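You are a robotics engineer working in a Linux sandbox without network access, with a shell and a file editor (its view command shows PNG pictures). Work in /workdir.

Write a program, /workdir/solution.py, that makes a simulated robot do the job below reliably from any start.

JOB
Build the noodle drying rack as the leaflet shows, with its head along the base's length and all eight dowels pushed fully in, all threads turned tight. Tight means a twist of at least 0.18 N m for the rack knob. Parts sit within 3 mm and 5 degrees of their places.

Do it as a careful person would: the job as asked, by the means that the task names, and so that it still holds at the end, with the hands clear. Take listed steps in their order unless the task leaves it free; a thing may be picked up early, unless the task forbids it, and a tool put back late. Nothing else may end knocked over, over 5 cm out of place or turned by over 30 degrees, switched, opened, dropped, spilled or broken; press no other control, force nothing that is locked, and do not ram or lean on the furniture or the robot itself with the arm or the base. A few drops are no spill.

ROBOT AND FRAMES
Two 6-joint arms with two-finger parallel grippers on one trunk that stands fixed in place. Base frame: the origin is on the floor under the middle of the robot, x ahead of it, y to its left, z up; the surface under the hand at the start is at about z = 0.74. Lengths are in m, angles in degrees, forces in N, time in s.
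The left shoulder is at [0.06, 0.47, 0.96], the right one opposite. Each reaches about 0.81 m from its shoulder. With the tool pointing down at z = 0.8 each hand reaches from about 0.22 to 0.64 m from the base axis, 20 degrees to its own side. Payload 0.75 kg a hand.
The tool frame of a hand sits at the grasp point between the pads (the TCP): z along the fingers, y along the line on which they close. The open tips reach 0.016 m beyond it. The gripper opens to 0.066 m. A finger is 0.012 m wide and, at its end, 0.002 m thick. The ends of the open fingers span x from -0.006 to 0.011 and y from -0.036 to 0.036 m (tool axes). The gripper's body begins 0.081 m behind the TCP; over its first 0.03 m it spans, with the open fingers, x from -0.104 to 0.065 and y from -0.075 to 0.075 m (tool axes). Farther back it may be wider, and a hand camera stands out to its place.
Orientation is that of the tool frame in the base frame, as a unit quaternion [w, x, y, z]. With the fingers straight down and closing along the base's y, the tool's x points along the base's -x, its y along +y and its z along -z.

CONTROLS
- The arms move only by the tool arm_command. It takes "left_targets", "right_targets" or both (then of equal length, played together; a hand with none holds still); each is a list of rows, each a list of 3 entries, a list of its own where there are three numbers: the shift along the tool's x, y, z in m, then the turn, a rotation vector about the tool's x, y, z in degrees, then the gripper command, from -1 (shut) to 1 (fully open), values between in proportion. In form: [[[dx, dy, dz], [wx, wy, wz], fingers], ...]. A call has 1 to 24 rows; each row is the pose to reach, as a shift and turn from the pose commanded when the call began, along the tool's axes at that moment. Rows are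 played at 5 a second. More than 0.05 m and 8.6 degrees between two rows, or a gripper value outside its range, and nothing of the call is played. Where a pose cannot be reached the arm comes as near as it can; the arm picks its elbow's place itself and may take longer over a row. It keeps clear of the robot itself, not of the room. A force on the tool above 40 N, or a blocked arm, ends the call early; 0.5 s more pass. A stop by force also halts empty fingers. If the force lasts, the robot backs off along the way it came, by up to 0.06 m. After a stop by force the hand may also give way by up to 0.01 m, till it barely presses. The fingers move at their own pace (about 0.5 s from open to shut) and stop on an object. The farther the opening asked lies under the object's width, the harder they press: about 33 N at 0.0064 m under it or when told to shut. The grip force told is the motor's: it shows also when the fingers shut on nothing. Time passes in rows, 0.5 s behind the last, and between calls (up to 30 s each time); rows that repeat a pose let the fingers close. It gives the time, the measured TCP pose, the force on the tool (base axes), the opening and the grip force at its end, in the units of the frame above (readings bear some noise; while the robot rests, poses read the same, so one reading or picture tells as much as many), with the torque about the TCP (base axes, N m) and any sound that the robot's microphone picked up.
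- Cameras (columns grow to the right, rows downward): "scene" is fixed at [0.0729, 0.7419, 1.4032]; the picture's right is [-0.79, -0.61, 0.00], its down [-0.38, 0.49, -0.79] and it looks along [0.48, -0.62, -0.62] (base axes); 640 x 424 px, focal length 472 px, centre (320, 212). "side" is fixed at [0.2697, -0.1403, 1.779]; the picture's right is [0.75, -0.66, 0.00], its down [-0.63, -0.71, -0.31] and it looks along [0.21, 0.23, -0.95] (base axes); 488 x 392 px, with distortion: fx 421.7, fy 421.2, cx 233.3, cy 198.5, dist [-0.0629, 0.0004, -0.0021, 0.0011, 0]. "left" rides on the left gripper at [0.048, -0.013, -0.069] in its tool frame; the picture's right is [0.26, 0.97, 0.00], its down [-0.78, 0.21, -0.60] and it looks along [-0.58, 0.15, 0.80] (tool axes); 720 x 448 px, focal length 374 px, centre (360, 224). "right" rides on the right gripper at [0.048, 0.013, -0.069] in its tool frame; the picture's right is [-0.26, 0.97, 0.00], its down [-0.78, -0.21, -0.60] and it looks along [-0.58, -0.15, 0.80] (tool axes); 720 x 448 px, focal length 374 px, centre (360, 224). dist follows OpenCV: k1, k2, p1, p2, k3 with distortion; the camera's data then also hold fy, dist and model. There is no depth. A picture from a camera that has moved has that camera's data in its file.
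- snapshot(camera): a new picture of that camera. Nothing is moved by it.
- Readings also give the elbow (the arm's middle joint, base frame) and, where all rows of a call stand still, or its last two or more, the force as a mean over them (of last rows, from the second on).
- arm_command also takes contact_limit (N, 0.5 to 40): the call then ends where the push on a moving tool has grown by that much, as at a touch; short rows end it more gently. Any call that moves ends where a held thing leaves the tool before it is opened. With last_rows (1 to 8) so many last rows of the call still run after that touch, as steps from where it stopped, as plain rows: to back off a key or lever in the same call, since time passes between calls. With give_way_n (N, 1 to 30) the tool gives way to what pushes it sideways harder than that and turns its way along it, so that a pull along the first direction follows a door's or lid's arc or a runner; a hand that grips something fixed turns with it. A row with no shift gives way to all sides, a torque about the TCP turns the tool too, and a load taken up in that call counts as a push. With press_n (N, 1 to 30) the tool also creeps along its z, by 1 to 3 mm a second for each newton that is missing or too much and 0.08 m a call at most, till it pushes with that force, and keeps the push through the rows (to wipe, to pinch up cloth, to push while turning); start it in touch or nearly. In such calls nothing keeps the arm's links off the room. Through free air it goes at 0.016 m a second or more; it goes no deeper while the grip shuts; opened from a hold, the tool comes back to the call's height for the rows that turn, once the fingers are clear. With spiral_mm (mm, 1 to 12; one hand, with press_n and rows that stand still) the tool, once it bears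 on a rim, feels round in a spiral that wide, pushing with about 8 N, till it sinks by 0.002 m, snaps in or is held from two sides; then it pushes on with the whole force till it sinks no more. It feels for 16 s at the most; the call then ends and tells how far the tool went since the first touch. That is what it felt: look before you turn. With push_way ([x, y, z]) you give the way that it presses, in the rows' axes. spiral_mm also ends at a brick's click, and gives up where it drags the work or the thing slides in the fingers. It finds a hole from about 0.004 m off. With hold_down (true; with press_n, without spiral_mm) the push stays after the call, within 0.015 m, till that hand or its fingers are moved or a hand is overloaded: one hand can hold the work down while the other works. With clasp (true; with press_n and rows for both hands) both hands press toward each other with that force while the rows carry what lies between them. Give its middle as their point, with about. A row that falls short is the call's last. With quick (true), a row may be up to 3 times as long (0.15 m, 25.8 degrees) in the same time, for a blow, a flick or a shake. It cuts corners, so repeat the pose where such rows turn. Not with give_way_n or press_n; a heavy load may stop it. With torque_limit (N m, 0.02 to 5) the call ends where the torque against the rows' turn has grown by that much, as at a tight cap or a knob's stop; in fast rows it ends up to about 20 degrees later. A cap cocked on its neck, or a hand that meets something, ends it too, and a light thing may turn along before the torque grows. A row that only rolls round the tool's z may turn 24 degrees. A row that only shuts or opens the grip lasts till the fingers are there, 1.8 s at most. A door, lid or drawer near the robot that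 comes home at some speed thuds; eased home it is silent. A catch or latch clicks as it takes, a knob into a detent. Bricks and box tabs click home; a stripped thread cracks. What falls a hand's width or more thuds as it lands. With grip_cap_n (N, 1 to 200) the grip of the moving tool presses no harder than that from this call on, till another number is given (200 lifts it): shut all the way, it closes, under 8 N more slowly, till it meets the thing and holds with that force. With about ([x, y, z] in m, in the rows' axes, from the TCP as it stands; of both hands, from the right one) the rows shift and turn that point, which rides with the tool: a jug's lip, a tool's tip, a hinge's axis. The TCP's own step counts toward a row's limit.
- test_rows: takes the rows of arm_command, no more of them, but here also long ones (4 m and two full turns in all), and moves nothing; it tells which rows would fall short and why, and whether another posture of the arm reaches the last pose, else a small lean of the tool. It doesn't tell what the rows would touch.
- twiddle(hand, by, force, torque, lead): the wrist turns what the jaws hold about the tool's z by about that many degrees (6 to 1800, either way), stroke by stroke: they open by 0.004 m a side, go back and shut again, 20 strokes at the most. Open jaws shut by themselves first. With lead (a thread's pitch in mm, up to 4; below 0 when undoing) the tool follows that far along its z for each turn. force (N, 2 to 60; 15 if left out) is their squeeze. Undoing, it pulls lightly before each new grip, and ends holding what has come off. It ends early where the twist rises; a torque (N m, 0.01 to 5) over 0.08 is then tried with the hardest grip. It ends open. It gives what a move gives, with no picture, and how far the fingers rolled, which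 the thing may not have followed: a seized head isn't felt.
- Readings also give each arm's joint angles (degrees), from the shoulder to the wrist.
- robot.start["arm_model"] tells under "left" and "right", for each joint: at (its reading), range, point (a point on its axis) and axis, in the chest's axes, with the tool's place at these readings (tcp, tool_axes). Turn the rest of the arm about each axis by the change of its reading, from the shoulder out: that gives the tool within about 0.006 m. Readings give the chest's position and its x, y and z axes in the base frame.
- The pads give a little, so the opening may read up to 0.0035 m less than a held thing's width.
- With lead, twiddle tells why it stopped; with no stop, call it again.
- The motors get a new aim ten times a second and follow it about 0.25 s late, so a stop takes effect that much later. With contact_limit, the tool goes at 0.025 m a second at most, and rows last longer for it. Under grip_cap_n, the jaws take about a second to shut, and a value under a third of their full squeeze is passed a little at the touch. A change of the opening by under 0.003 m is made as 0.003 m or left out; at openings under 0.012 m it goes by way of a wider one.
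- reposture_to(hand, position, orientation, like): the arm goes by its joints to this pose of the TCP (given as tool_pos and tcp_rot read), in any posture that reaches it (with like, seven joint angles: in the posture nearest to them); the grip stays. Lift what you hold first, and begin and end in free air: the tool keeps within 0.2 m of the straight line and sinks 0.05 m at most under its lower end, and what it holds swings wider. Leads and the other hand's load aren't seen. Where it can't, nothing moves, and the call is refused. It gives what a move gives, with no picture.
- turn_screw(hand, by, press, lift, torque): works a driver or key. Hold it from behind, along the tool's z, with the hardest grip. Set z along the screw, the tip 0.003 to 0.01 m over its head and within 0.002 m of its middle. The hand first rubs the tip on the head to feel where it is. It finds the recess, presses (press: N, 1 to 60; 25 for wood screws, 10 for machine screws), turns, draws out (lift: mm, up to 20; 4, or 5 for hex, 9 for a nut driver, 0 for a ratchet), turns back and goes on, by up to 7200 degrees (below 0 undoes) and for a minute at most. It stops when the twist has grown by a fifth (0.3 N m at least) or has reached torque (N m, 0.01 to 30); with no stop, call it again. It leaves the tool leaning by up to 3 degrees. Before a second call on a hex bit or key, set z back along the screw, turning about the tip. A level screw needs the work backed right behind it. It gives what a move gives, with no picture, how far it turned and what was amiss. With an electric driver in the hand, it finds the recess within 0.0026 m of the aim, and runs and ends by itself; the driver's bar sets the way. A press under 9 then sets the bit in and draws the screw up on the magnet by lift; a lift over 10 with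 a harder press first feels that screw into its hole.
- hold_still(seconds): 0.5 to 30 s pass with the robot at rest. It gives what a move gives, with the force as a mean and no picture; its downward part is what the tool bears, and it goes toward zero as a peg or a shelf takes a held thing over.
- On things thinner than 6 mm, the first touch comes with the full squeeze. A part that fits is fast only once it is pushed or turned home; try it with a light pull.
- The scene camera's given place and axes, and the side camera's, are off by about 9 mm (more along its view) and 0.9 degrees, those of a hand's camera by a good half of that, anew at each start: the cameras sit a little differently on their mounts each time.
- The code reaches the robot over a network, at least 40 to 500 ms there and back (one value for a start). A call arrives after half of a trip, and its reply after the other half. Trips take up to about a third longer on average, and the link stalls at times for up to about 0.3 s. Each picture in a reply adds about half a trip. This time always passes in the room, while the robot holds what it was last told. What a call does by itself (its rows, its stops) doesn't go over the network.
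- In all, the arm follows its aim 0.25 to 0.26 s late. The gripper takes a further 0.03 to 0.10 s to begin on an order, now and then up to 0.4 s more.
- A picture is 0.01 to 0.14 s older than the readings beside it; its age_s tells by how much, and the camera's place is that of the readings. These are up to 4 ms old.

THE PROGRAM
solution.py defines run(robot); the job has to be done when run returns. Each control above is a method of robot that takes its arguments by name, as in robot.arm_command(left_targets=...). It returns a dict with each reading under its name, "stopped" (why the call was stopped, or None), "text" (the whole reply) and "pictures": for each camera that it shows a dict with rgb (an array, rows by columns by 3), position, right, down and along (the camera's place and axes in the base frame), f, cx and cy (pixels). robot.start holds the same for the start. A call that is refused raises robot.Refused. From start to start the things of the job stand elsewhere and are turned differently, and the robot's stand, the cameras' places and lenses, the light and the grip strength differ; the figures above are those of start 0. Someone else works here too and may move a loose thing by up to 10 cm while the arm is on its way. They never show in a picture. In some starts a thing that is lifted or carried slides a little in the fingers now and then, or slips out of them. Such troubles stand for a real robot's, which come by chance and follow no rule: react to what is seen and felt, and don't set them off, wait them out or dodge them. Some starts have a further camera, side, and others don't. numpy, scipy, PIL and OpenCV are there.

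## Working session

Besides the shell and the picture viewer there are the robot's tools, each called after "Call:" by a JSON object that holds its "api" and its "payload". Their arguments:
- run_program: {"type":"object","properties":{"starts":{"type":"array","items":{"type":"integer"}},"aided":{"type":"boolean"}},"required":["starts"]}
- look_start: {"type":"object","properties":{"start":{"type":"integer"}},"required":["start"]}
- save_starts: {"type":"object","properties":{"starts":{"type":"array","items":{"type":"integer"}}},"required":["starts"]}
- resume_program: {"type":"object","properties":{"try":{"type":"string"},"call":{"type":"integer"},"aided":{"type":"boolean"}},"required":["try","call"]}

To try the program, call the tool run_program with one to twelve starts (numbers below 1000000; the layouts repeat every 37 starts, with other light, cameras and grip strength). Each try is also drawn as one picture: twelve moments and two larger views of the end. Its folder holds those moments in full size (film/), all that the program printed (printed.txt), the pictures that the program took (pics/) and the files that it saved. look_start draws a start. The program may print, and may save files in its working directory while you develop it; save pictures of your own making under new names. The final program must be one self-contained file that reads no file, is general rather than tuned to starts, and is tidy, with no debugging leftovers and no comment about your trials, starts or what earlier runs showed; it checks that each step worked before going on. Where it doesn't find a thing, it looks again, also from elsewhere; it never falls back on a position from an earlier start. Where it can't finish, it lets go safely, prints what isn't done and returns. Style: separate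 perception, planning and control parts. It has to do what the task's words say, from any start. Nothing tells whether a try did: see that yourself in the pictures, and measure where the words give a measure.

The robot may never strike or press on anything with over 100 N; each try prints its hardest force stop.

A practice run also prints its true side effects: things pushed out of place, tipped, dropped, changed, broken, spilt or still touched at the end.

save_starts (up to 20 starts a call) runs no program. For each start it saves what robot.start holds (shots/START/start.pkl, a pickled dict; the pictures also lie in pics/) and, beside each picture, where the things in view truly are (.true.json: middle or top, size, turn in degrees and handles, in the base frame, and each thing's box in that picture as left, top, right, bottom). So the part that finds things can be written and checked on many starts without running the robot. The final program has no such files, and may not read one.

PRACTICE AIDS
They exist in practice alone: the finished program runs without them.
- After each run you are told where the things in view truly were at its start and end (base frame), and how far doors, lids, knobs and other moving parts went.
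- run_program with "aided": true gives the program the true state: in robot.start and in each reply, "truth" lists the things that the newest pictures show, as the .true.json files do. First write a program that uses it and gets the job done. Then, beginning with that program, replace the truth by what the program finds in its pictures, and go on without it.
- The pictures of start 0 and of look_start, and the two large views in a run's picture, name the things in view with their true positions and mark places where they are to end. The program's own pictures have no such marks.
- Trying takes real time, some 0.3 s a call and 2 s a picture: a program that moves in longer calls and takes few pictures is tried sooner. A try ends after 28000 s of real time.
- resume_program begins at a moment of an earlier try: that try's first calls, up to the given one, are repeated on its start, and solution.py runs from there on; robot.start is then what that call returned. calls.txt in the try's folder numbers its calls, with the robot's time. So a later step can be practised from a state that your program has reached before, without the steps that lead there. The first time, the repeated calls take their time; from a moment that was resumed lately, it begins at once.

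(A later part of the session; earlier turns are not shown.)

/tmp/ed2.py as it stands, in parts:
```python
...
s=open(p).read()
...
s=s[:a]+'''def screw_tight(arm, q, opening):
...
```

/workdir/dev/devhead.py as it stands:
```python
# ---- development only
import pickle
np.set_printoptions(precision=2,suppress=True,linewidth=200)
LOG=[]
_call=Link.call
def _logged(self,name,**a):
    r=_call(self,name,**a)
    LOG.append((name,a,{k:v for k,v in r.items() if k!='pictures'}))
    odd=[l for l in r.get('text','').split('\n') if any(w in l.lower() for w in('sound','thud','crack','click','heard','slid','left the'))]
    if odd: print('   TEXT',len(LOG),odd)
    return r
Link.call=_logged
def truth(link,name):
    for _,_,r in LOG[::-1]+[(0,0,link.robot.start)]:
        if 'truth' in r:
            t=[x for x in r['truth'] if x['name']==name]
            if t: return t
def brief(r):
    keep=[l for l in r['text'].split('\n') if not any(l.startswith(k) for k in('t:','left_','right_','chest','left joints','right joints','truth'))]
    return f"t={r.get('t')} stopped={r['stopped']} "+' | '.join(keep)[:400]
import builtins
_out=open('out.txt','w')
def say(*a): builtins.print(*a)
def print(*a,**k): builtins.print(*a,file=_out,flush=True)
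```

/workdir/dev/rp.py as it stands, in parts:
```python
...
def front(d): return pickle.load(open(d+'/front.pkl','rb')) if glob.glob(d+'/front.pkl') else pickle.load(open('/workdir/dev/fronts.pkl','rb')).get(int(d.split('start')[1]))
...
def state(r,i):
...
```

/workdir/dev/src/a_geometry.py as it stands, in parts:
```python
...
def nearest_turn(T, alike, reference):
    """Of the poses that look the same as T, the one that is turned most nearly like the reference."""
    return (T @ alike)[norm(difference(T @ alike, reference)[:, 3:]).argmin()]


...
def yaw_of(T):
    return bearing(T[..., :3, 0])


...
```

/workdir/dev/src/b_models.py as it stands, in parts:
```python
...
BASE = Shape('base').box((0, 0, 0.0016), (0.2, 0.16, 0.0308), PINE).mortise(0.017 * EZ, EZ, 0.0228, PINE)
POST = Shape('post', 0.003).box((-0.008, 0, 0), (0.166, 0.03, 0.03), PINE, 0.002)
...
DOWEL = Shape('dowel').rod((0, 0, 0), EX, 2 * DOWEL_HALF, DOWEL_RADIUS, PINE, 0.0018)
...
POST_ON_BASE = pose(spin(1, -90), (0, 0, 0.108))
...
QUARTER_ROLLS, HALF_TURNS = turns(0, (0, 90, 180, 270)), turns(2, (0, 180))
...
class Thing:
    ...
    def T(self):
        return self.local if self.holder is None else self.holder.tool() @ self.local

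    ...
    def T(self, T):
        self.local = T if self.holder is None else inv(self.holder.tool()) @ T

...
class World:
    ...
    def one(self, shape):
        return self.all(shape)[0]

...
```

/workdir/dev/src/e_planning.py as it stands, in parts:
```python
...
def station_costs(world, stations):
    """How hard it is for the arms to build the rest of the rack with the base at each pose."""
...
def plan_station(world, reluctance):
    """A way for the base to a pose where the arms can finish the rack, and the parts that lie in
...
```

Call:
{"api": "run_program", "payload": {"starts": [26,32,33,34,2,0,37,41,42,43,44,45], "aided": true}}

```text
start 26: the program ran to its end; ended at 1312 s after 638 calls; force stops 0; side effects: none; picture: runs/042_start26/film.png
truly, at the start (base frame, m): rack base middle [0.502, 0.046, 0.757], turned -113.0 degrees; rack post middle [0.32, 0.323, 0.755], turned 73.0 degrees; rack head middle [0.334, -0.21, 0.755], turned 166.0 degrees; dowel middle [0.503, 0.298, 0.764], turned -67.0 degrees; dowel middle [0.538, 0.313, 0.764], turned -67.0 degrees; dowel middle [0.573, 0.327, 0.764], turned -67.0 degrees; dowel middle [0.608, 0.342, 0.764], turned -67.0 degrees; dowel middle [0.452, -0.216, 0.764], turned -82.0 degrees; dowel middle [0.491, -0.211, 0.764], turned -82.0 degrees; dowel middle [0.529, -0.205, 0.764], turned -82.0 degrees; dowel middle [0.566, -0.2, 0.764], turned -82.0 degrees; rack knob middle [0.302, -0.022, 0.753], turned -6.0 degrees; dowel rest middle [0.509, -0.208, 0.751], turned -82.0 degrees; dowel rest middle [0.555, 0.32, 0.751], turned -67.0 degrees
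truly, at the end (base frame, m): rack base middle [0.348, -0.015, 0.757], turned -92.0 degrees; rack post middle [0.348, -0.015, 0.865], turned -2.0 degrees; rack head middle [0.348, -0.015, 0.955], turned -92.0 degrees; dowel middle [0.438, 0.064, 0.953], turned -92.0 degrees; dowel middle [0.315, 0.069, 0.953], turned -93.0 degrees; dowel middle [0.388, 0.067, 0.953], turned -93.0 degrees; dowel middle [0.263, 0.072, 0.953], turned -93.0 degrees; dowel middle [0.257, -0.095, 0.953], turned -92.0 degrees; dowel middle [0.379, -0.1, 0.953], turned -94.0 degrees; dowel middle [0.431, -0.102, 0.953], turned -93.0 degrees; dowel middle [0.308, -0.097, 0.953], turned -93.0 degrees; rack knob middle [0.348, -0.015, 0.983], turned -144.0 degrees
calls 638 real 1193 the post into the base: the post is not where it was | dowel 2 into the right side: a move was stopped: stopped in row 6 (right hand): the held t | The rack is built. |

start 32: the program ran to its end; ended at 1252 s after 623 calls; force stops 0; side effects: none; picture: runs/042_start32/film.png
truly, at the start (base frame, m): rack base middle [0.537, 0.025, 0.757], turned -93.0 degrees; rack post middle [0.371, 0.23, 0.755], turned 91.0 degrees; rack head middle [0.377, -0.212, 0.755], turned 5.0 degrees; dowel middle [0.478, 0.331, 0.764], turned -116.0 degrees; dowel middle [0.512, 0.314, 0.764], turned -116.0 degrees; dowel middle [0.547, 0.298, 0.764], turned -116.0 degrees; dowel middle [0.581, 0.281, 0.764], turned -116.0 degrees; dowel middle [0.487, -0.245, 0.764], turned -97.0 degrees; dowel middle [0.526, -0.25, 0.764], turned -97.0 degrees; dowel middle [0.564, -0.255, 0.764], turned -97.0 degrees; dowel middle [0.602, -0.26, 0.764], turned -97.0 degrees; rack knob middle [0.306, 0.226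, 0.753], turned -45.0 degrees; dowel rest middle [0.529, 0.306, 0.751], turned -116.0 degrees; dowel rest middle [0.544, -0.252, 0.751], turned -97.0 degrees
truly, at the end (base frame, m): rack base middle [0.401, -0.057, 0.757], turned -94.0 degrees; rack post middle [0.402, -0.057, 0.865], turned -3.0 degrees; rack head middle [0.402, -0.057, 0.955], turned 87.0 degrees; dowel middle [0.493, 0.022, 0.953], turned 88.0 degrees; dowel middle [0.371, 0.028, 0.953], turned 86.0 degrees; dowel middle [0.32, 0.031, 0.953], turned 86.0 degrees; dowel middle [0.442, 0.024, 0.953], turned 87.0 degrees; dowel middle [0.31, -0.135, 0.953], turned -93.0 degrees; dowel middle [0.485, -0.144, 0.953], turned -93.0 degrees; dowel middle [0.361, -0.138, 0.953], turned -93.0 degrees; dowel middle [0.433, -0.142, 0.953], turned -93.0 degrees; rack knob middle [0.402, -0.057, 0.983], turned -2.0 degrees
calls 623 real 1145 the knob onto the stud: the knob seems to have been moved | dowel 2 into the left side: the dowel did not go into its hole | The rack is built. |

start 33: the program ran to its end; ended at 1279 s after 629 calls; force stops 2, the hardest at 40 N; side effects: none; picture: runs/042_start33/film.png
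truly, at the start (base frame, m): rack base middle [0.58, 0.117, 0.757], turned -3.0 degrees; rack post middle [0.352, 0.208, 0.755], turned 84.0 degrees; rack head middle [0.341, -0.183, 0.755], turned -170.0 degrees; dowel middle [0.503, 0.314, 0.764], turned -60.0 degrees; dowel middle [0.536, 0.333, 0.764], turned -60.0 degrees; dowel middle [0.569, 0.352, 0.764], turned -60.0 degrees; dowel middle [0.602, 0.371, 0.764], turned -60.0 degrees; dowel middle [0.486, -0.192, 0.764], turned -101.0 degrees; dowel middle [0.525, -0.2, 0.764], turned -101.0 degrees; dowel middle [0.562, -0.207, 0.764], turned -101.0 degrees; dowel middle [0.6, -0.214, 0.764], turned -101.0 degrees; rack knob middle [0.589, -0.08, 0.753], turned 114.0 degrees; dowel rest middle [0.543, -0.203, 0.751], turned -101.0 degrees; dowel rest middle [0.552, 0.342, 0.751], turned -60.0 degrees
truly, at the end (base frame, m): rack base middle [0.376, 0.078, 0.757], turned -85.0 degrees; rack post middle [0.376, 0.078, 0.865], turned -85.0 degrees; rack head middle [0.376, 0.079, 0.955], turned -85.0 degrees; dowel middle [0.283, 0.154, 0.953], turned -87.0 degrees; dowel middle [0.455, 0.169, 0.953], turned -84.0 degrees; dowel middle [0.334, 0.158, 0.953], turned -85.0 degrees; dowel middle [0.405, 0.165, 0.953], turned -85.0 degrees; dowel middle [0.471, 0.003, 0.953], turned -86.0 degrees; dowel middle [0.418, -0.001, 0.953], turned -86.0 degrees; dowel middle [0.297, -0.012, 0.953], turned -84.0 degrees; dowel middle [0.348, -0.007, 0.953], turned -85.0 degrees; rack knob middle [0.376, 0.078, 0.983], turned 132.0 degrees
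calls 629 real 1172 the base within reach: the base is not where it was | the head onto the post: a move was stopped: stopped in row 4 (left hand): the force on the | the head onto the post: a move was stopped: stopped in row 5 (left hand): the force on the | The rack is built. |

start 34: the program ran to its end; ended at 1304 s after 642 calls; force stops 0; side effects: none; picture: runs/042_start34/film.png
truly, at the start (base frame, m): rack base middle [0.46, -0.006, 0.757], turned -145.0 degrees; rack post middle [0.372, 0.31, 0.755], turned 92.0 degrees; rack head middle [0.291, -0.081, 0.755], turned -180.0 degrees; dowel middle [0.472, 0.279, 0.764], turned -81.0 degrees; dowel middle [0.51, 0.285, 0.764], turned -81.0 degrees; dowel middle [0.547, 0.291, 0.764], turned -81.0 degrees; dowel middle [0.585, 0.297, 0.764], turned -81.0 degrees; dowel middle [0.458, -0.301, 0.764], turned -98.0 degrees; dowel middle [0.497, -0.306, 0.764], turned -98.0 degrees; dowel middle [0.535, -0.312, 0.764], turned -98.0 degrees; dowel middle [0.572, -0.317, 0.764], turned -98.0 degrees; rack knob middle [0.307, 0.234, 0.753], turned 113.0 degrees; dowel rest middle [0.528, 0.288, 0.751], turned -81.0 degrees
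truly, at the end (base frame, m): rack base middle [0.359, -0.059, 0.757], turned -106.0 degrees; rack post middle [0.359, -0.059, 0.865], turned -16.0 degrees; rack head middle [0.359, -0.059, 0.955], turned -106.0 degrees; dowel middle [0.464, -0.002, 0.953], turned -104.0 degrees; dowel middle [0.349, 0.031, 0.953], turned -107.0 degrees; dowel middle [0.415, 0.012, 0.953], turned -105.0 degrees; dowel middle [0.298, 0.045, 0.953], turned -107.0 degrees; dowel middle [0.252, -0.115, 0.953], turned -105.0 degrees; dowel middle [0.421, -0.163, 0.953], turned -106.0 degrees; dowel middle [0.37, -0.148, 0.953], turned -107.0 degrees; dowel middle [0.302, -0.129, 0.953], turned -105.0 degrees; rack knob middle [0.359, -0.059, 0.983], turned 114.0 degrees
calls 642 real 1202 dowel 2 into the right side: the dowel did not go into its hole | The rack is built. |

start 2: the program ran to its end; ended at 1303 s after 631 calls; force stops 0; side effects: none; picture: runs/042_start2/film.png
truly, at the start (base frame, m): rack base middle [0.461, -0.064, 0.757], turned 95.0 degrees; rack post middle [0.321, 0.312, 0.755], turned 72.0 degrees; rack head middle [0.332, -0.299, 0.755], turned 14.0 degrees; dowel middle [0.522, 0.271, 0.764], turned -97.0 degrees; dowel middle [0.56, 0.266, 0.764], turned -97.0 degrees; dowel middle [0.598, 0.262, 0.764], turned -97.0 degrees; dowel middle [0.636, 0.257, 0.764], turned -97.0 degrees; dowel middle [0.432, -0.281, 0.764], turned -100.0 degrees; dowel middle [0.471, -0.288, 0.764], turned -100.0 degrees; dowel middle [0.508, -0.294, 0.764], turned -100.0 degrees; dowel middle [0.546, -0.3, 0.764], turned -100.0 degrees; rack knob middle [0.356, 0.11, 0.753], turned 171.0 degrees; dowel rest middle [0.489, -0.291, 0.751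], turned -100.0 degrees; dowel rest middle [0.578, 0.264, 0.751], turned -97.0 degrees; leaflet middle [0.706, -0.067, 0.873], turned -84.0 degrees
truly, at the end (base frame, m): rack base middle [0.354, -0.068, 0.757], turned 99.0 degrees; rack post middle [0.354, -0.068, 0.865], turned -81.0 degrees; rack head middle [0.354, -0.068, 0.955], turned -82.0 degrees; dowel middle [0.307, 0.009, 0.953], turned -82.0 degrees; dowel middle [0.256, 0.001, 0.953], turned -83.0 degrees; dowel middle [0.379, 0.02, 0.953], turned -83.0 degrees; dowel middle [0.427, 0.027, 0.953], turned -80.0 degrees; dowel middle [0.28, -0.163, 0.953], turned -81.0 degrees; dowel middle [0.33, -0.156, 0.953], turned -83.0 degrees; dowel middle [0.401, -0.145, 0.953], turned -82.0 degrees; dowel middle [0.453, -0.138, 0.953], turned -82.0 degrees; rack knob middle [0.354, -0.068, 0.983], turned -180.0 degrees
calls 631 real 1201 dowel 4 into the left side: the dowel seems to have been moved | The rack is built. |

start 0: the program ran to its end; ended at 345 s after 142 calls; force stops 0; side effects: none; picture: runs/042_start0/film.png
truly, at the start (base frame, m): rack base middle [0.478, 0.086, 0.757], turned -163.0 degrees; rack post middle [0.399, 0.37, 0.755], turned 90.0 degrees; rack head middle [0.366, -0.191, 0.755], turned 4.0 degrees; dowel middle [0.456, 0.342, 0.764], turned -88.0 degrees; dowel middle [0.494, 0.343, 0.764], turned -88.0 degrees; dowel middle [0.532, 0.345, 0.764], turned -88.0 degrees; dowel middle [0.57, 0.346, 0.764], turned -88.0 degrees; dowel middle [0.56, -0.248, 0.764], turned -60.0 degrees; dowel middle [0.594, -0.228, 0.764], turned -60.0 degrees; dowel middle [0.627, -0.209, 0.764], turned -60.0 degrees; dowel middle [0.66, -0.19, 0.764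], turned -60.0 degrees; rack knob middle [0.314, 0.091, 0.753], turned 6.0 degrees; dowel rest middle [0.512, 0.344, 0.751], turned -88.0 degrees; dowel rest middle [0.61, -0.219, 0.751], turned -60.0 degrees
truly, at the end (base frame, m): rack base middle [0.367, -0.072, 0.757], turned -134.0 degrees; rack post middle [0.367, -0.072, 0.865], turned -44.0 degrees; rack head middle [0.39, -0.332, 0.755], turned -121.0 degrees; dowel middle [0.456, 0.342, 0.764], turned -88.0 degrees; dowel middle [0.494, 0.343, 0.764], turned -88.0 degrees; dowel middle [0.532, 0.345, 0.764], turned -88.0 degrees; dowel middle [0.57, 0.346, 0.764], turned -88.0 degrees; dowel middle [0.56, -0.248, 0.764], turned -60.0 degrees; dowel middle [0.594, -0.228, 0.764], turned -60.0 degrees; dowel middle [0.627, -0.209, 0.764], turned -60.0 degrees; dowel middle [0.66, -0.19, 0.764], turned -60.0 degrees; rack knob middle [0.347, 0.237, 0.753], turned -133.0 degrees; dowel rest middle [0.512, 0.344, 0.751], turned -88.0 degrees
calls 142 real 343 the base within reach: there is no place for the base where the arms can finish the rack | the base within reach: there is no place for the base where the arms can finish the rack | the base within reach: there is no place for the base where the arms can finish the rack | the base within reach: there is no place for the base where the arms can finish the rack | the base within reach: there is no place for the base where the arms can finish the rack | the base within reach: there is no place for the base where the arms can finish the rack | the base within reach: there is no place for the base where the arms can finish the rack | Not done: the base within reach and all that follows it. |

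start 37: the program ran to its end; ended at 409 s after 143 calls; force stops 0; side effects: none; picture: runs/042_start37/film.png
truly, at the start (base frame, m): rack base middle [0.478, 0.086, 0.757], turned -163.0 degrees; rack post middle [0.399, 0.37, 0.755], turned 90.0 degrees; rack head middle [0.366, -0.191, 0.755], turned 4.0 degrees; dowel middle [0.456, 0.342, 0.764], turned -88.0 degrees; dowel middle [0.494, 0.343, 0.764], turned -88.0 degrees; dowel middle [0.532, 0.345, 0.764], turned -88.0 degrees; dowel middle [0.57, 0.346, 0.764], turned -88.0 degrees; dowel middle [0.56, -0.248, 0.764], turned -60.0 degrees; dowel middle [0.594, -0.228, 0.764], turned -60.0 degrees; dowel middle [0.627, -0.209, 0.764], turned -60.0 degrees; dowel middle [0.66, -0.19, 0.764], turned -60.0 degrees; rack knob middle [0.314, 0.091, 0.753], turned 6.0 degrees; dowel rest middle [0.512, 0.344, 0.751], turned -88.0 degrees
truly, at the end (base frame, m): rack base middle [0.373, -0.078, 0.757], turned -135.0 degrees; rack post middle [0.373, -0.078, 0.865], turned -44.0 degrees; rack head middle [0.39, -0.332, 0.755], turned -90.0 degrees; dowel middle [0.456, 0.342, 0.764], turned -88.0 degrees; dowel middle [0.494, 0.343, 0.764], turned -88.0 degrees; dowel middle [0.532, 0.345, 0.764], turned -88.0 degrees; dowel middle [0.57, 0.346, 0.764], turned -88.0 degrees; dowel middle [0.56, -0.248, 0.764], turned -60.0 degrees; dowel middle [0.594, -0.228, 0.764], turned -60.0 degrees; dowel middle [0.627, -0.209, 0.764], turned -60.0 degrees; dowel middle [0.66, -0.19, 0.764], turned -60.0 degrees; rack knob middle [0.346, 0.236, 0.753], turned 71.0 degrees; dowel rest middle [0.512, 0.344, 0.751], turned -88.0 degrees
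calls 143 real 343 the base within reach: there is no place for the base where the arms can finish the rack | the base within reach: there is no place for the base where the arms can finish the rack | the base within reach: there is no place for the base where the arms can finish the rack | the base within reach: there is no place for the base where the arms can finish the rack | the base within reach: there is no place for the base where the arms can finish the rack | the base within reach: there is no place for the base where the arms can finish the rack | the base within reach: there is no place for the base where the arms can finish the rack | Not done: the base within reach and all that follows it. |

start 41: the program ran to its end; ended at 1370 s after 656 calls; force stops 0; side effects: none; picture: runs/042_start41/film.png
truly, at the start (base frame, m): rack base middle [0.52, 0.002, 0.757], turned 33.0 degrees; rack post middle [0.343, 0.262, 0.755], turned 81.0 degrees; rack head middle [0.332, -0.271, 0.755], turned 4.0 degrees; dowel middle [0.452, 0.374, 0.764], turned -120.0 degrees; dowel middle [0.485, 0.355, 0.764], turned -120.0 degrees; dowel middle [0.517, 0.335, 0.764], turned -120.0 degrees; dowel middle [0.55, 0.316, 0.764], turned -120.0 degrees; dowel middle [0.432, -0.285, 0.764], turned -84.0 degrees; dowel middle [0.471, -0.281, 0.764], turned -84.0 degrees; dowel middle [0.509, -0.277, 0.764], turned -84.0 degrees; dowel middle [0.547, -0.272, 0.764], turned -84.0 degrees; rack knob middle [0.315, 0.002, 0.753], turned 169.0 degrees; dowel rest middle [0.5, 0.345, 0.751], turned -120.0 degrees; dowel rest middle [0.489, -0.279, 0.751], turned -84.0 degrees
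truly, at the end (base frame, m): rack base middle [0.357, -0.055, 0.757], turned 77.0 degrees; rack post middle [0.357, -0.055, 0.865], turned -13.0 degrees; rack head middle [0.357, -0.055, 0.955], turned -103.0 degrees; dowel middle [0.461, 0.006, 0.953], turned 77.0 degrees; dowel middle [0.409, 0.018, 0.953], turned 78.0 degrees; dowel middle [0.342, 0.034, 0.953], turned 75.0 degrees; dowel middle [0.291, 0.046, 0.953], turned 76.0 degrees; dowel middle [0.423, -0.156, 0.953], turned -103.0 degrees; dowel middle [0.372, -0.144, 0.953], turned -104.0 degrees; dowel middle [0.301, -0.127, 0.953], turned -104.0 degrees; dowel middle [0.253, -0.116, 0.953], turned -103.0 degrees; rack knob middle [0.357, -0.055, 0.983], turned -88.0 degrees; dowel rest middle [0.502, 0.344, 0.751], turned -120.0 degrees
calls 656 real 1220 the base within reach: the base is not where it was | The rack is built. |

start 42: the program ran to its end; ended at 1379 s after 692 calls; force stops 0; side effects: none; picture: runs/042_start42/film.png
truly, at the start (base frame, m): rack base middle [0.583, -0.051, 0.757], turned -18.0 degrees; rack post middle [0.355, 0.208, 0.755], turned 82.0 degrees; rack head middle [0.423, -0.197, 0.755], turned -3.0 degrees; dowel middle [0.497, 0.345, 0.764], turned -108.0 degrees; dowel middle [0.533, 0.333, 0.764], turned -108.0 degrees; dowel middle [0.569, 0.322, 0.764], turned -108.0 degrees; dowel middle [0.606, 0.31, 0.764], turned -108.0 degrees; dowel middle [0.517, -0.327, 0.764], turned -88.0 degrees; dowel middle [0.556, -0.326, 0.764], turned -88.0 degrees; dowel middle [0.594, -0.325, 0.764], turned -88.0 degrees; dowel middle [0.632, -0.324, 0.764], turned -88.0 degrees; rack knob middle [0.338, 0.003, 0.753], turned -22.0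 degrees; dowel rest middle [0.575, -0.326, 0.751], turned -88.0 degrees; dowel rest middle [0.55, 0.328, 0.751], turned -108.0 degrees
truly, at the end (base frame, m): rack base middle [0.401, -0.144, 0.757], turned -63.0 degrees; rack post middle [0.401, -0.144, 0.865], turned -63.0 degrees; rack head middle [0.401, -0.144, 0.955], turned -64.0 degrees; dowel middle [0.444, -0.031, 0.953], turned 116.0 degrees; dowel middle [0.331, -0.085, 0.953], turned -63.0 degrees; dowel middle [0.287, -0.107, 0.953], turned 115.0 degrees; dowel middle [0.398, -0.053, 0.953], turned 116.0 degrees; dowel middle [0.405, -0.235, 0.953], turned -64.0 degrees; dowel middle [0.358, -0.257, 0.953], turned -64.0 degrees; dowel middle [0.47, -0.203, 0.953], turned -64.0 degrees; dowel middle [0.517, -0.18, 0.953], turned -64.0 degrees; rack knob middle [0.401, -0.144, 0.983], turned -25.0 degrees
calls 692 real 1236 The rack is built. |

start 43: the program ran to its end; ended at 1274 s after 607 calls; force stops 0; side effects: none; picture: runs/042_start43/film.png
truly, at the start (base frame, m): rack base middle [0.474, -0.012, 0.757], turned 58.0 degrees; rack post middle [0.295, 0.234, 0.755], turned 83.0 degrees; rack head middle [0.329, -0.265, 0.755], turned 0.0 degrees; dowel middle [0.441, 0.269, 0.764], turned -60.0 degrees; dowel middle [0.474, 0.288, 0.764], turned -60.0 degrees; dowel middle [0.507, 0.307, 0.764], turned -60.0 degrees; dowel middle [0.54, 0.327, 0.764], turned -60.0 degrees; dowel middle [0.474, -0.262, 0.764], turned -88.0 degrees; dowel middle [0.514, -0.261, 0.764], turned -88.0 degrees; dowel middle [0.552, -0.259, 0.764], turned -88.0 degrees; dowel middle [0.59, -0.258, 0.764], turned -88.0 degrees; rack knob middle [0.426, 0.155, 0.753],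 turned 132.0 degrees; dowel rest middle [0.49, 0.297, 0.751], turned -60.0 degrees; dowel rest middle [0.532, -0.26, 0.751], turned -88.0 degrees
truly, at the end (base frame, m): rack base middle [0.349, -0.04, 0.757], turned 80.0 degrees; rack post middle [0.349, -0.04, 0.865], turned -10.0 degrees; rack head middle [0.349, -0.039, 0.955], turned -100.0 degrees; dowel middle [0.448, 0.027, 0.953], turned -99.0 degrees; dowel middle [0.401, 0.036, 0.953], turned -101.0 degrees; dowel middle [0.327, 0.049, 0.953], turned -99.0 degrees; dowel middle [0.278, 0.058, 0.953], turned -101.0 degrees; dowel middle [0.298, -0.115, 0.953], turned -101.0 degrees; dowel middle [0.248, -0.106, 0.953], turned -100.0 degrees; dowel middle [0.37, -0.128, 0.953], turned -100.0 degrees; dowel middle [0.42, -0.137, 0.953], turned -101.0 degrees; rack knob middle [0.349, -0.04, 0.983], turned 100.0 degrees
calls 607 real 1184 The rack is built. |

start 44: the program ran to its end; ended at 1332 s after 661 calls; force stops 0; side effects: none; picture: runs/042_start44/film.png
truly, at the start (base frame, m): rack base middle [0.455, 0.048, 0.757], turned -5.0 degrees; rack post middle [0.397, 0.346, 0.755], turned 73.0 degrees; rack head middle [0.344, -0.224, 0.755], turned 171.0 degrees; dowel middle [0.508, 0.251, 0.764], turned -62.0 degrees; dowel middle [0.541, 0.269, 0.764], turned -62.0 degrees; dowel middle [0.575, 0.287, 0.764], turned -62.0 degrees; dowel middle [0.609, 0.305, 0.764], turned -62.0 degrees; dowel middle [0.51, -0.252, 0.764], turned -105.0 degrees; dowel middle [0.548, -0.262, 0.764], turned -105.0 degrees; dowel middle [0.585, -0.271, 0.764], turned -105.0 degrees; dowel middle [0.622, -0.281, 0.764], turned -105.0 degrees; rack knob middle [0.629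, 0.087, 0.753], turned -134.0 degrees; dowel rest middle [0.557, 0.278, 0.751], turned -62.0 degrees
truly, at the end (base frame, m): rack base middle [0.377, -0.087, 0.757], turned -62.0 degrees; rack post middle [0.377, -0.087, 0.865], turned -152.0 degrees; rack head middle [0.378, -0.087, 0.955], turned 118.0 degrees; dowel middle [0.414, 0.027, 0.953], turned -60.0 degrees; dowel middle [0.307, -0.031, 0.953], turned -62.0 degrees; dowel middle [0.37, 0.003, 0.953], turned -62.0 degrees; dowel middle [0.262, -0.055, 0.953], turned -63.0 degrees; dowel middle [0.495, -0.119, 0.953], turned -62.0 degrees; dowel middle [0.448, -0.144, 0.953], turned -62.0 degrees; dowel middle [0.34, -0.202, 0.953], turned -61.0 degrees; dowel middle [0.386, -0.177, 0.953], turned -61.0 degrees; rack knob middle [0.377, -0.087, 0.983], turned 145.0 degrees
calls 661 real 1227 dowel 1 into the right side: the dowel did not go into its hole | The rack is built. |

start 45: the program ran to its end; ended at 1971 s after 896 calls; force stops 0; side effects: none; picture: runs/042_start45/film.png
truly, at the start (base frame, m): rack base middle [0.504, -0.038, 0.757], turned 50.0 degrees; rack post middle [0.295, 0.274, 0.755], turned 103.0 degrees; rack head middle [0.352, -0.376, 0.755], turned -14.0 degrees; dowel middle [0.579, 0.291, 0.764], turned -106.0 degrees; dowel middle [0.616, 0.281, 0.764], turned -106.0 degrees; dowel middle [0.652, 0.27, 0.764], turned -106.0 degrees; dowel middle [0.689, 0.26, 0.764], turned -106.0 degrees; dowel middle [0.475, -0.31, 0.764], turned -105.0 degrees; dowel middle [0.513, -0.32, 0.764], turned -105.0 degrees; dowel middle [0.549, -0.33, 0.764], turned -105.0 degrees; dowel middle [0.586, -0.34, 0.764], turned -105.0 degrees; rack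 knob middle [0.326, -0.202, 0.753], turned 63.0 degrees; dowel rest middle [0.633, 0.276, 0.751], turned -106.0 degrees; dowel rest middle [0.53, -0.325, 0.751], turned -105.0 degrees
truly, at the end (base frame, m): rack base middle [0.349, -0.057, 0.757], turned 79.0 degrees; rack post middle [0.349, -0.057, 0.865], turned -12.0 degrees; rack head middle [0.35, -0.057, 0.955], turned -103.0 degrees; dowel middle [0.331, 0.033, 0.953], turned -101.0 degrees; dowel middle [0.283, 0.044, 0.953], turned -103.0 degrees; dowel middle [0.455, 0.005, 0.953], turned -103.0 degrees; dowel middle [0.404, 0.016, 0.953], turned 77.0 degrees; dowel middle [0.475, -0.309, 0.764], turned -105.0 degrees; dowel middle [0.512, -0.32, 0.764], turned -106.0 degrees; dowel middle [0.549, -0.33, 0.764], turned -105.0 degrees; dowel middle [0.495, -0.297, 0.769], turned -109.0 degrees; rack knob middle [0.349, -0.057, 0.983], turned -53.0 degrees
calls 896 real 1526 dowel 1 into the right side: a move was stopped: stopped in row 5 (right hand): the held t | dowel 1 into the right side: not to be seen: dowel | dowel 1 into the right side: not to be seen: dowel | dowel 1 into the right side: not to be seen: dowel | dowel 1 into the right side: not to be seen: dowel | dowel 1 into the right side: not to be seen: dowel | dowel 1 into the right side: not to be seen: dowel | Not done: dowel 1 into the right side and all that follows it. |
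```

```bash
cd /workdir/runs; sed -n '/== 3/,$p' 042_start0/out.txt | cut -c1-220 | head -24; echo; sed -n '/== 11/,$p' 042_start45/out.txt | cut -c1-220 | head -14; echo;  grep -B6 -A12 "held thing left" 042_start26/out.txt | cut -c1-200 | tail -22; grep -h "jump\|JUMP" 042_*/out.txt | cut -c1-200 | head -30
```

```text
== 3 the base within reach call 81 t=186.4 real 215
   [83] jump [  8.  13. 111. -28.  -7.  11.] [  5.   6. 110. -23.   6.  10.] off [ 0.1  2.2  0.9 -0.4 -0.6  0.1] 1.0
   [86] measure head 95/95x20/20 d=[-0.2  0.4  0.4] 0.1deg
   [89] measure head 96/96x20/20 d=[-0.   0.  -0.3] 0.1deg
   [93] measure head 78/78x8/8 d=[ 0.1  0.3 -0.2] 0.1deg
   [81-95] take head right cost 0.7 gap 0.0513
   [81-101] set_aside head [ 0.4  -0.33  0.76]
   [104] measure knob 42/52x39/45 d=[0.5 0.6 0.3] 0.2deg
   [107] measure knob 38/43x35/38 d=[0.2 0.1 0.3] 0.1deg
   [109] measure knob 34/36x31/32 d=[-0.3 -0.2  1. ] 0.1deg
   [101-111] take knob left cost 1.3 gap 0.0345
   [101-117] set_aside knob [0.35 0.24 0.75]
   [119] jump [ 30.  22. 114. -25.   8. -46.] [ 28.  22. 114. -38.  -8. -23.] off [ 0.2  0.3  0.4  1.3  0.4 -1.4] 1.0
   [121] measure post 59/59x7/7 d=[ 0.9  0.9 -0.1] 0.4deg base 43/43x18/18 d=[ 0.2  0.9 -0.7] 0.5deg relerr [-0.8  0.7 -0.6]
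   drag end [5.22 3.15 0.43] [('rack base', [0.367, -0.072, 0.757], -134.0, 0), ('rack post', [0.368, -0.073, 0.876], -43.0, 1)]
   [136] jump [ 60.  26. 104.  52.  -7. -31.] [ 50.  17. 104.  47.   7. -28.] off [ 0.1  2.4 -0.   2.4 -0.3 -2.1] 1.0
   [141] measure base 233/344x64/140 d=[-18.3  16.2   0.6] 6.6deg post 11/88x8/24 d=[2.2 2.7 1. ] 1.1deg
   [117-141] slide base left [ 0.4  -0.08] -> [ 0.38 -0.07] -43
the base within reach: there is no place for the base where the arms can finish the rack
the base within reach: there is no place for the base where the arms can finish the rack
the base within reach: there is no place for the base where the arms can finish the rack
the base within reach: there is no place for the base where the arms can finish the rack
the base within reach: there is no place for the base where the arms can finish the rack
the base within reach: there is no place for the base where the arms can finish the rack

== 11 dowel 1 into the right side call 443 t=938.9 real 862
   [446] measure dowel 65/65x11/11 d=[-2.3  0.1  2. ] 0.2deg dowel rest 46/49x22/23 d=[-1.5  1.2  0.9] 0.2deg
   [451] measure dowel 69/69x10/10 d=[-0.5 -1.3  0.8] 0.1deg
   [453] measure dowel 70/70x9/9 d=[-0.9 -1.5  0.9] 0.2deg
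   [443-455] take dowel right cost 0.5 gap 0.0109
   TEXT 456 ['stopped in row 5 (right hand): the held thing left the tool; the commanded pose is now the measured one']
   [457] STOP a move was stopped: stopped in row 5 (right hand): the held thing left the tool; the commanded pose is now the measured one
dowel 1 into the right side: a move was stopped: stopped in row 5 (right hand): the held thing left the tool; the commanded pose is now the measured one
   [461] find_missing: still {'dowel': 1}
   [466] find_missing: still {'dowel': 1}
   [502] find_missing: still {'dowel': 1}
   [533] find_missing: still {'dowel': 1}
dowel 1 into the right side: not to be seen: dowel
   [537] find_missing: still {'dowel': 1}

   [499] measure head 179/199x89/108 d=[ 0.9  0.9 -0.8] 0.4deg
   [496-499] check_dowel True 0.5
== 12 dowel 2 into the right side call 499 t=1049.4 real 961
   [501] measure dowel 65/65x11/11 d=[-2.2 -2.3  2. ] 0.1deg dowel rest 50/55x22/26 d=[-1.   0.1 -0.3] 0.1deg
   [504] measure dowel 69/69x10/10 d=[ 0.  -1.5  0.2] 0.1deg
   [509] measure dowel 67/67x8/8 d=[ 0.1 -1.7 -0.1] 0.1deg
   TEXT 511 ['stopped in row 6 (right hand): the held thing left the tool; the commanded pose is now the measured one']
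   [512] STOP a move was stopped: stopped in row 6 (right hand): the held thing left the tool; the commanded pose is now the measured one
dowel 2 into the right side: a move was stopped: stopped in row 6 (right hand): the held thing left the tool; the commanded pose is now the measured one
   [520] find_missing: still {}
   [522] measure dowel 62/62x11/11 d=[-0.6 -3.   1.2] 0.1deg dowel rest 47/51x19/23 d=[-0.4 -0.1 -0.8] 0.4deg
   [524] measure dowel 66/66x10/10 d=[ 0.2 -1.6  0.8] 0.1deg
   [528] measure dowel 68/68x10/10 d=[ 0.  -1.  -0.2] 0.1deg
   [520-530] take dowel right cost 0.7 gap 0.0108
   [534] measure head 145/151x35/36 d=[-0.8 -0.5  0.4] 0.4deg dowel 61/67x21/21 d=[ 0.   2.  -1.3] 0.4deg relerr [ 1.  -0.9  0.6]
   [530-534] present [40.86  2.44]
   [536] measure head 107/115x42/46 d=[-0.2  0.3  0.5] 0.1deg
   [543-544] advance want 18 got [16.86  0.76]
   [555] press 17.2 | 3:2.4 3:5.9 3:9.8 3:13.3 3:17.9 3:18.1 6:18.3 9:18.2 12:20.6 12:22.0 12:22.1 | drift [1.3 3.1 1.9]
   [561] measure head 163/176x99/109 d=[0.1 0.  0.3] 0.3deg
   [558-561] check_dowel True 0.0
   [62] jump [ 18.  21. 113. -13.   9. -44.] [ 18.  21. 110. -20.  -7. -32.] off [-0.1  0.3  1.  -0.4  0.8  0.5] 1.1
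   [83] jump [  8.  13. 111. -28.  -7.  11.] [  5.   6. 110. -23.   6.  10.] off [ 0.1  2.2  0.9 -0.4 -0.6  0.1] 1.0
   [119] jump [ 30.  22. 114. -25.   8. -46.] [ 28.  22. 114. -38.  -8. -23.] off [ 0.2  0.3  0.4  1.3  0.4 -1.4] 1.0
   [136] jump [ 60.  26. 104.  52.  -7. -31.] [ 50.  17. 104.  47.   7. -28.] off [ 0.1  2.4 -0.   2.4 -0.3 -2.1] 1.0
   [61] jump [ 35.  22. 112. -18.   8. -36.] [ 35.  27. 104. -27.  -7. -19.] off [-0.2  0.3  0.9 -1.5  0.7  1.6] 1.1
   [64] jump [ 23.  11. 117. -28.   6.  13.] [ 29.  16. 119. -37.  -8.  21.] off [-0.2  0.2 -0.2 -0.3  0.6  0.6] 1.1
   [68] jump [ 41.  18. 122. -62. -10.  52.] [ 46.  16. 122. -62.   5.  62.] off [-0.1  2.2 -0.1  0.9 -0.1 -1.3] 1.1
   [105] jump [ 32.  18. 110. -29.  -8.  16.] [ 25.   9. 109. -25.   7.  15.] off [ 0.2  2.3  0.6  0.3 -0.4 -0.4] 1.1
   [68] jump [ 36.  23. 106.   9.   8. -54.] [ 40.  23. 103.  17.  -9. -44.] off [-0.2  0.5  1.  -0.9  0.6  0.6] 1.1
   [73] jump [ 43.  32. 101.  41.  10. -34.] [ 50.  32. 105.  37.  -5. -16.] off [-0.1  0.8 -0.2  2.9  0.7 -2.5] 1.1
   [89] jump [ 35.   6. 111.  29.  -7. -17.] [ 30.   1. 109.  25.   5. -15.] off [ 0.2  2.1  1.   0.1 -0.5 -0.3] 1.0
   [92] jump [ 53.  30. 109.  24.  -6.  -3.] [ 50.  25. 108.  19.   9. -13.] off [ 0.3  2.5  0.6 -0.3 -0.1  0.6] 1.0
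   [124] jump [ 28.  38.  89. -34.   9.  36.] [ 32.  37.  91. -46.  -6.  40.] off [-0.1  1.3 -0.   2.7  0.4 -2.8] 1.1
   [142] jump [ 21.  11. 115. -49.  -4.  23.] [ 16.   5. 113. -40.   9.  18.] off [ 0.1  2.1  0.7  1.3 -0.3 -1.5] 1.0
   [60] jump [ 49.  27.  84.  16.   7. -39.] [ 52.  26.  75.  26.  -9. -39.] off [-0.1  0.5  1.1  0.7  0.7 -1. ] 1.1
   [63] jump [ 21.  18. 105. -39.   8.  13.] [ 27.  24. 105. -46.  -7.  13.] off [-0.2  0.2  0.7  2.6  0.1 -2.6] 1.0
   [84] jump [ 36.  14.  92.  42.  -7. -29.] [ 30.   7.  93.  36.   6. -25.] off [ 0.1  2.4  0.   2.4 -0.3 -2.3] 1.0
   [87] jump [ 36.  31. 105. -49.  -7.  30.] [ 37.  27. 104. -35.   8.   8.] off [-0.2  2.5  0.6  0.2 -0.3 -0.4] 1.1
   [61] jump [ 47.  23.  91.  14.   6. -39.] [ 47.  22.  84.  19.  -9. -35.] off [-0.2  1.4  1.1 -0.2  0.7  0.1] 1.0
   [97] jump [ 13.   8. 121. -48.  -9.  19.] [ 10.   2. 118. -41.   5.  16.] off [ 0.1  2.1  0.8  0.9 -0.1 -1.3] 1.0
   [108] jump [ 48.  -0. 140.  30.   6.  -2.] [ 47.   5. 139.  18.  -9.   0.] off [ 0.1 -0.   0.5 -0.1  0.8  0.2] 1.0
   [126] jump [ 15.  11. 115. -57.  -9.  24.] [ 12.   4. 113. -46.   5.  19.] off [ 0.2  2.3  0.9 -3.9 -0.3  3.6] 1.0
   [61] jump [ 37.  17. 102. -13.   8. -24.] [ 41.  17.  93. -17.  -8. -11.] off [-0.3  0.6  1.  -1.5  0.8  1.5] 1.1
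   [64] jump [ 31.  15. 113. -35.   7.  17.] [ 38.  22. 114. -40.  -7.  20.] off [-0.3  0.1 -0.2 -2.   0.4  2.1] 1.1
   [86] jump [ 25.  15. 112.  -4.  -7.   2.] [ 20.   8. 110.  -5.   6.   4.] off [ 0.2  2.2  0.8  1.2 -0.3 -1.1] 1.0
   [89] jump [ 64.  33. 104.  37.  -8. -19.] [ 63.  30. 100.  27.   8. -25.] off [ 0.2  2.4  0.8 -0.9 -0.4  1.3] 1.1
   [107] jump [ 42.  17. 123.  10.   8. -50.] [ 47.  20. 119.  16.  -8. -41.] off [-0.1  0.   0.7  1.3  0.8 -1.4] 1.1
   [123] jump [ 21.   9. 122. -52.  -5.  17.] [ 17.   3. 119. -43.   8.  11.] off [ 0.3  2.1  1.  -2.9 -0.3  2.7] 1.1
   [62] jump [ 18.  21. 113. -15.   7. -41.] [ 19.  21. 110. -19.  -7. -32.] off [-0.2  0.4  0.9 -1.7  0.7  1.8] 1.5
   [80] jump [  7.  12. 112. -29.  -7.  13.] [  5.   6. 110. -23.   6.  10.] off [ 0.1  2.1  1.   0.2 -0.4 -0.4] 1.5
```

```bash
cd /workdir/dev; export OMP_NUM_THREADS=1; cat dl.py; cat > t32.py <<'EOF'
from rp import *
W=state('42:0',3); b=W.one(BASE); b.T=nearest_turn(b.T,HALF_TURNS,np.eye(4)); W.one(POST).T=b.T@POST_ON_BASE
for t in W.things:
    if t.shape is not DOWEL: print(t.name,t.T[:3,3].round(3),round(float(yaw_of(t.T))))
print('front',W.front[:3,3])
G=plan_station.__globals__; r0=G['relay_cost']
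def rc(w,h,s,m):
    c=r0(w,h,s,m); print('  relay',s[:2,3].round(3),round(float(yaw_of(s))),station_costs(w,s[None]).round(1),c); return c
G['relay_cost']=rc
w,it=plan_station(W,1.5); print(w[-1,:2,3],yaw_of(w[-1]),[t.name for t in it],station_costs(W,w[-1:]))
EOF
python t32.py | tail -30
```

```text
import pickle,json,glob,time,sys
for _f in sorted(glob.glob('/workdir/dev/src/*.py')): exec(compile(open(_f).read(),_f,'exec'))
np.set_printoptions(precision=3,suppress=True,linewidth=200)
def start(s): return pickle.load(open(f'/workdir/shots/{s}/start.pkl','rb'))
def things(s):
    out={}
    for f in glob.glob(f'/workdir/shots/{s}/pics/*.true.json'):
        for t in json.load(open(f))['things']: out[(t['name'],tuple(t['centre']))]=t
    D={}
    for (n,_),t in out.items(): D.setdefault(n,[]).append(t)
    return D
class FakeRobot:
    class Refused(Exception): pass
    def __init__(s,st): s.start=st
def plot(W,extra=(),name='m'):
    S=900; top=np.full((700,1300,3),255,np.uint8); side=np.full((600,1300,3),255,np.uint8)
    def ball(c,r,col):
        cv2.circle(top,(int(650-c[1]*S),int(700-c[0]*S)),max(1,int(r*S)),col,1); cv2.circle(side,(int(650-c[1]*S),int(590-(c[2]-.74)*S)),max(1,int(r*S)),col,1)
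    for t in W.things:
        for lo,hi in t.shape.boxes:
            P=apply(t.T,np.where(SIGNS>0,hi,lo))
            for im,Q in((top,np.c_[650-P[:,1]*S,700-P[:,0]*S]),(side,np.c_[650-P[:,1]*S,590-(P[:,2]-.74)*S])): cv2.polylines(im,[cv2.convexHull(Q.astype(np.int32))],True,(0,120,0) if t.shape is not LEAFLET else (200,200,200),1)
    for (a,q),col in zip([(a,a.joints()) for a in W.arms]+list(extra),[(255,0,0),(0,0,255),(0,160,255),(200,0,200)]):
        for c,r in zip(*a.kin.balls(q,hand_balls(a.gap(),a.side))): ball(c,r,col)
    cv2.imwrite(f'/workdir/v/{name}.jpg',cv2.resize(np.vstack([top,side]),None,fx=.7,fy=.7,interpolation=cv2.INTER_AREA))
base [0.482 0.091 0.759] -72
leaflet [0.676 0.224 0.74 ] 8
dowel rest [ 0.619 -0.214  0.751] 121
dowel rest [0.515 0.348 0.751] 92
head [ 0.374 -0.188  0.755] 95
post [0.482 0.09  0.867] -81
knob [0.318 0.094 0.753] 0
front [0.282 0.    0.74 ]
  relay [0.41  0.098] -18 [3.] 0.49971342333960156
  relay [0.41  0.112] -18 [3.] 0.3751320277759615
  relay [0.42  0.112] -18 [3.] 0.34688558414218823
  relay [0.41  0.126] -18 [3.] 0.24092775202309485
  relay [0.42  0.098] -18 [3.] 0.4732971100789385
  relay [0.43  0.112] -18 [3.1] 0.31386328882240094
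  relay [0.42  0.126] -18 [3.1] 0.2144236758241358
  relay [0.4   0.098] -9 [3.] 0.5786199216430605
[ 0.4   -0.084] 9.000000000000014 ['head', 'knob'] [0.746]
```

```bash
cd /workdir/dev; ls; wc -l src/*.py; cat b.sh; cat cfg.txt; ls /workdir/runs | tail -30
```

```text
b.sh
cfg.txt
devhead.py
dl.py
dv.py
e1.py
e2.py
e3.py
e4.py
ed.py
fronts.pkl
layouts.pkl
lib0.py
mk.py
models0.py
mont.py
o1.txt
o2.txt
off.py
old
rp.py
src
sub.py
t1.py
t10.py
t11.py
t12.py
t13.py
t14.py
t15.py
t16.py
t17.py
t2.py
t20.py
t21.py
t22.py
t23.py
t24.py
t25.py
t26.py
t27.py
t28.py
t29.py
t3.py
t30.py
t31.py
t32.py
t33.py
t34.py
t35.py
t36.py
t37.py
t38.py
t39.py
t4.py
t40.py
t41.py
t42.py
t43.py
t5.py
t6.py
t7.py
t8.py
t9.py
vis0.py
x0.pkl
   149 src/a_geometry.py
   360 src/b_models.py
   277 src/c_vision.py
   216 src/d_survey.py
   567 src/e_planning.py
   304 src/f_control.py
   510 src/g_job.py
  2383 total
cd /workdir/dev; cat src/*.py devhead.py $1 > ../solution.py
dict()
039_start27
039_start28
039_start29
039_start30
039_start31
040_start23
041_start0
041_start19
041_start2
041_start23
041_start24
041_start26
041_start3
041_start32
041_start33
041_start34
041_start35
041_start36
042_start0
042_start2
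042_start26
042_start32
042_start33
042_start34
042_start37
042_start41
042_start42
042_start43
042_start44
042_start45
```

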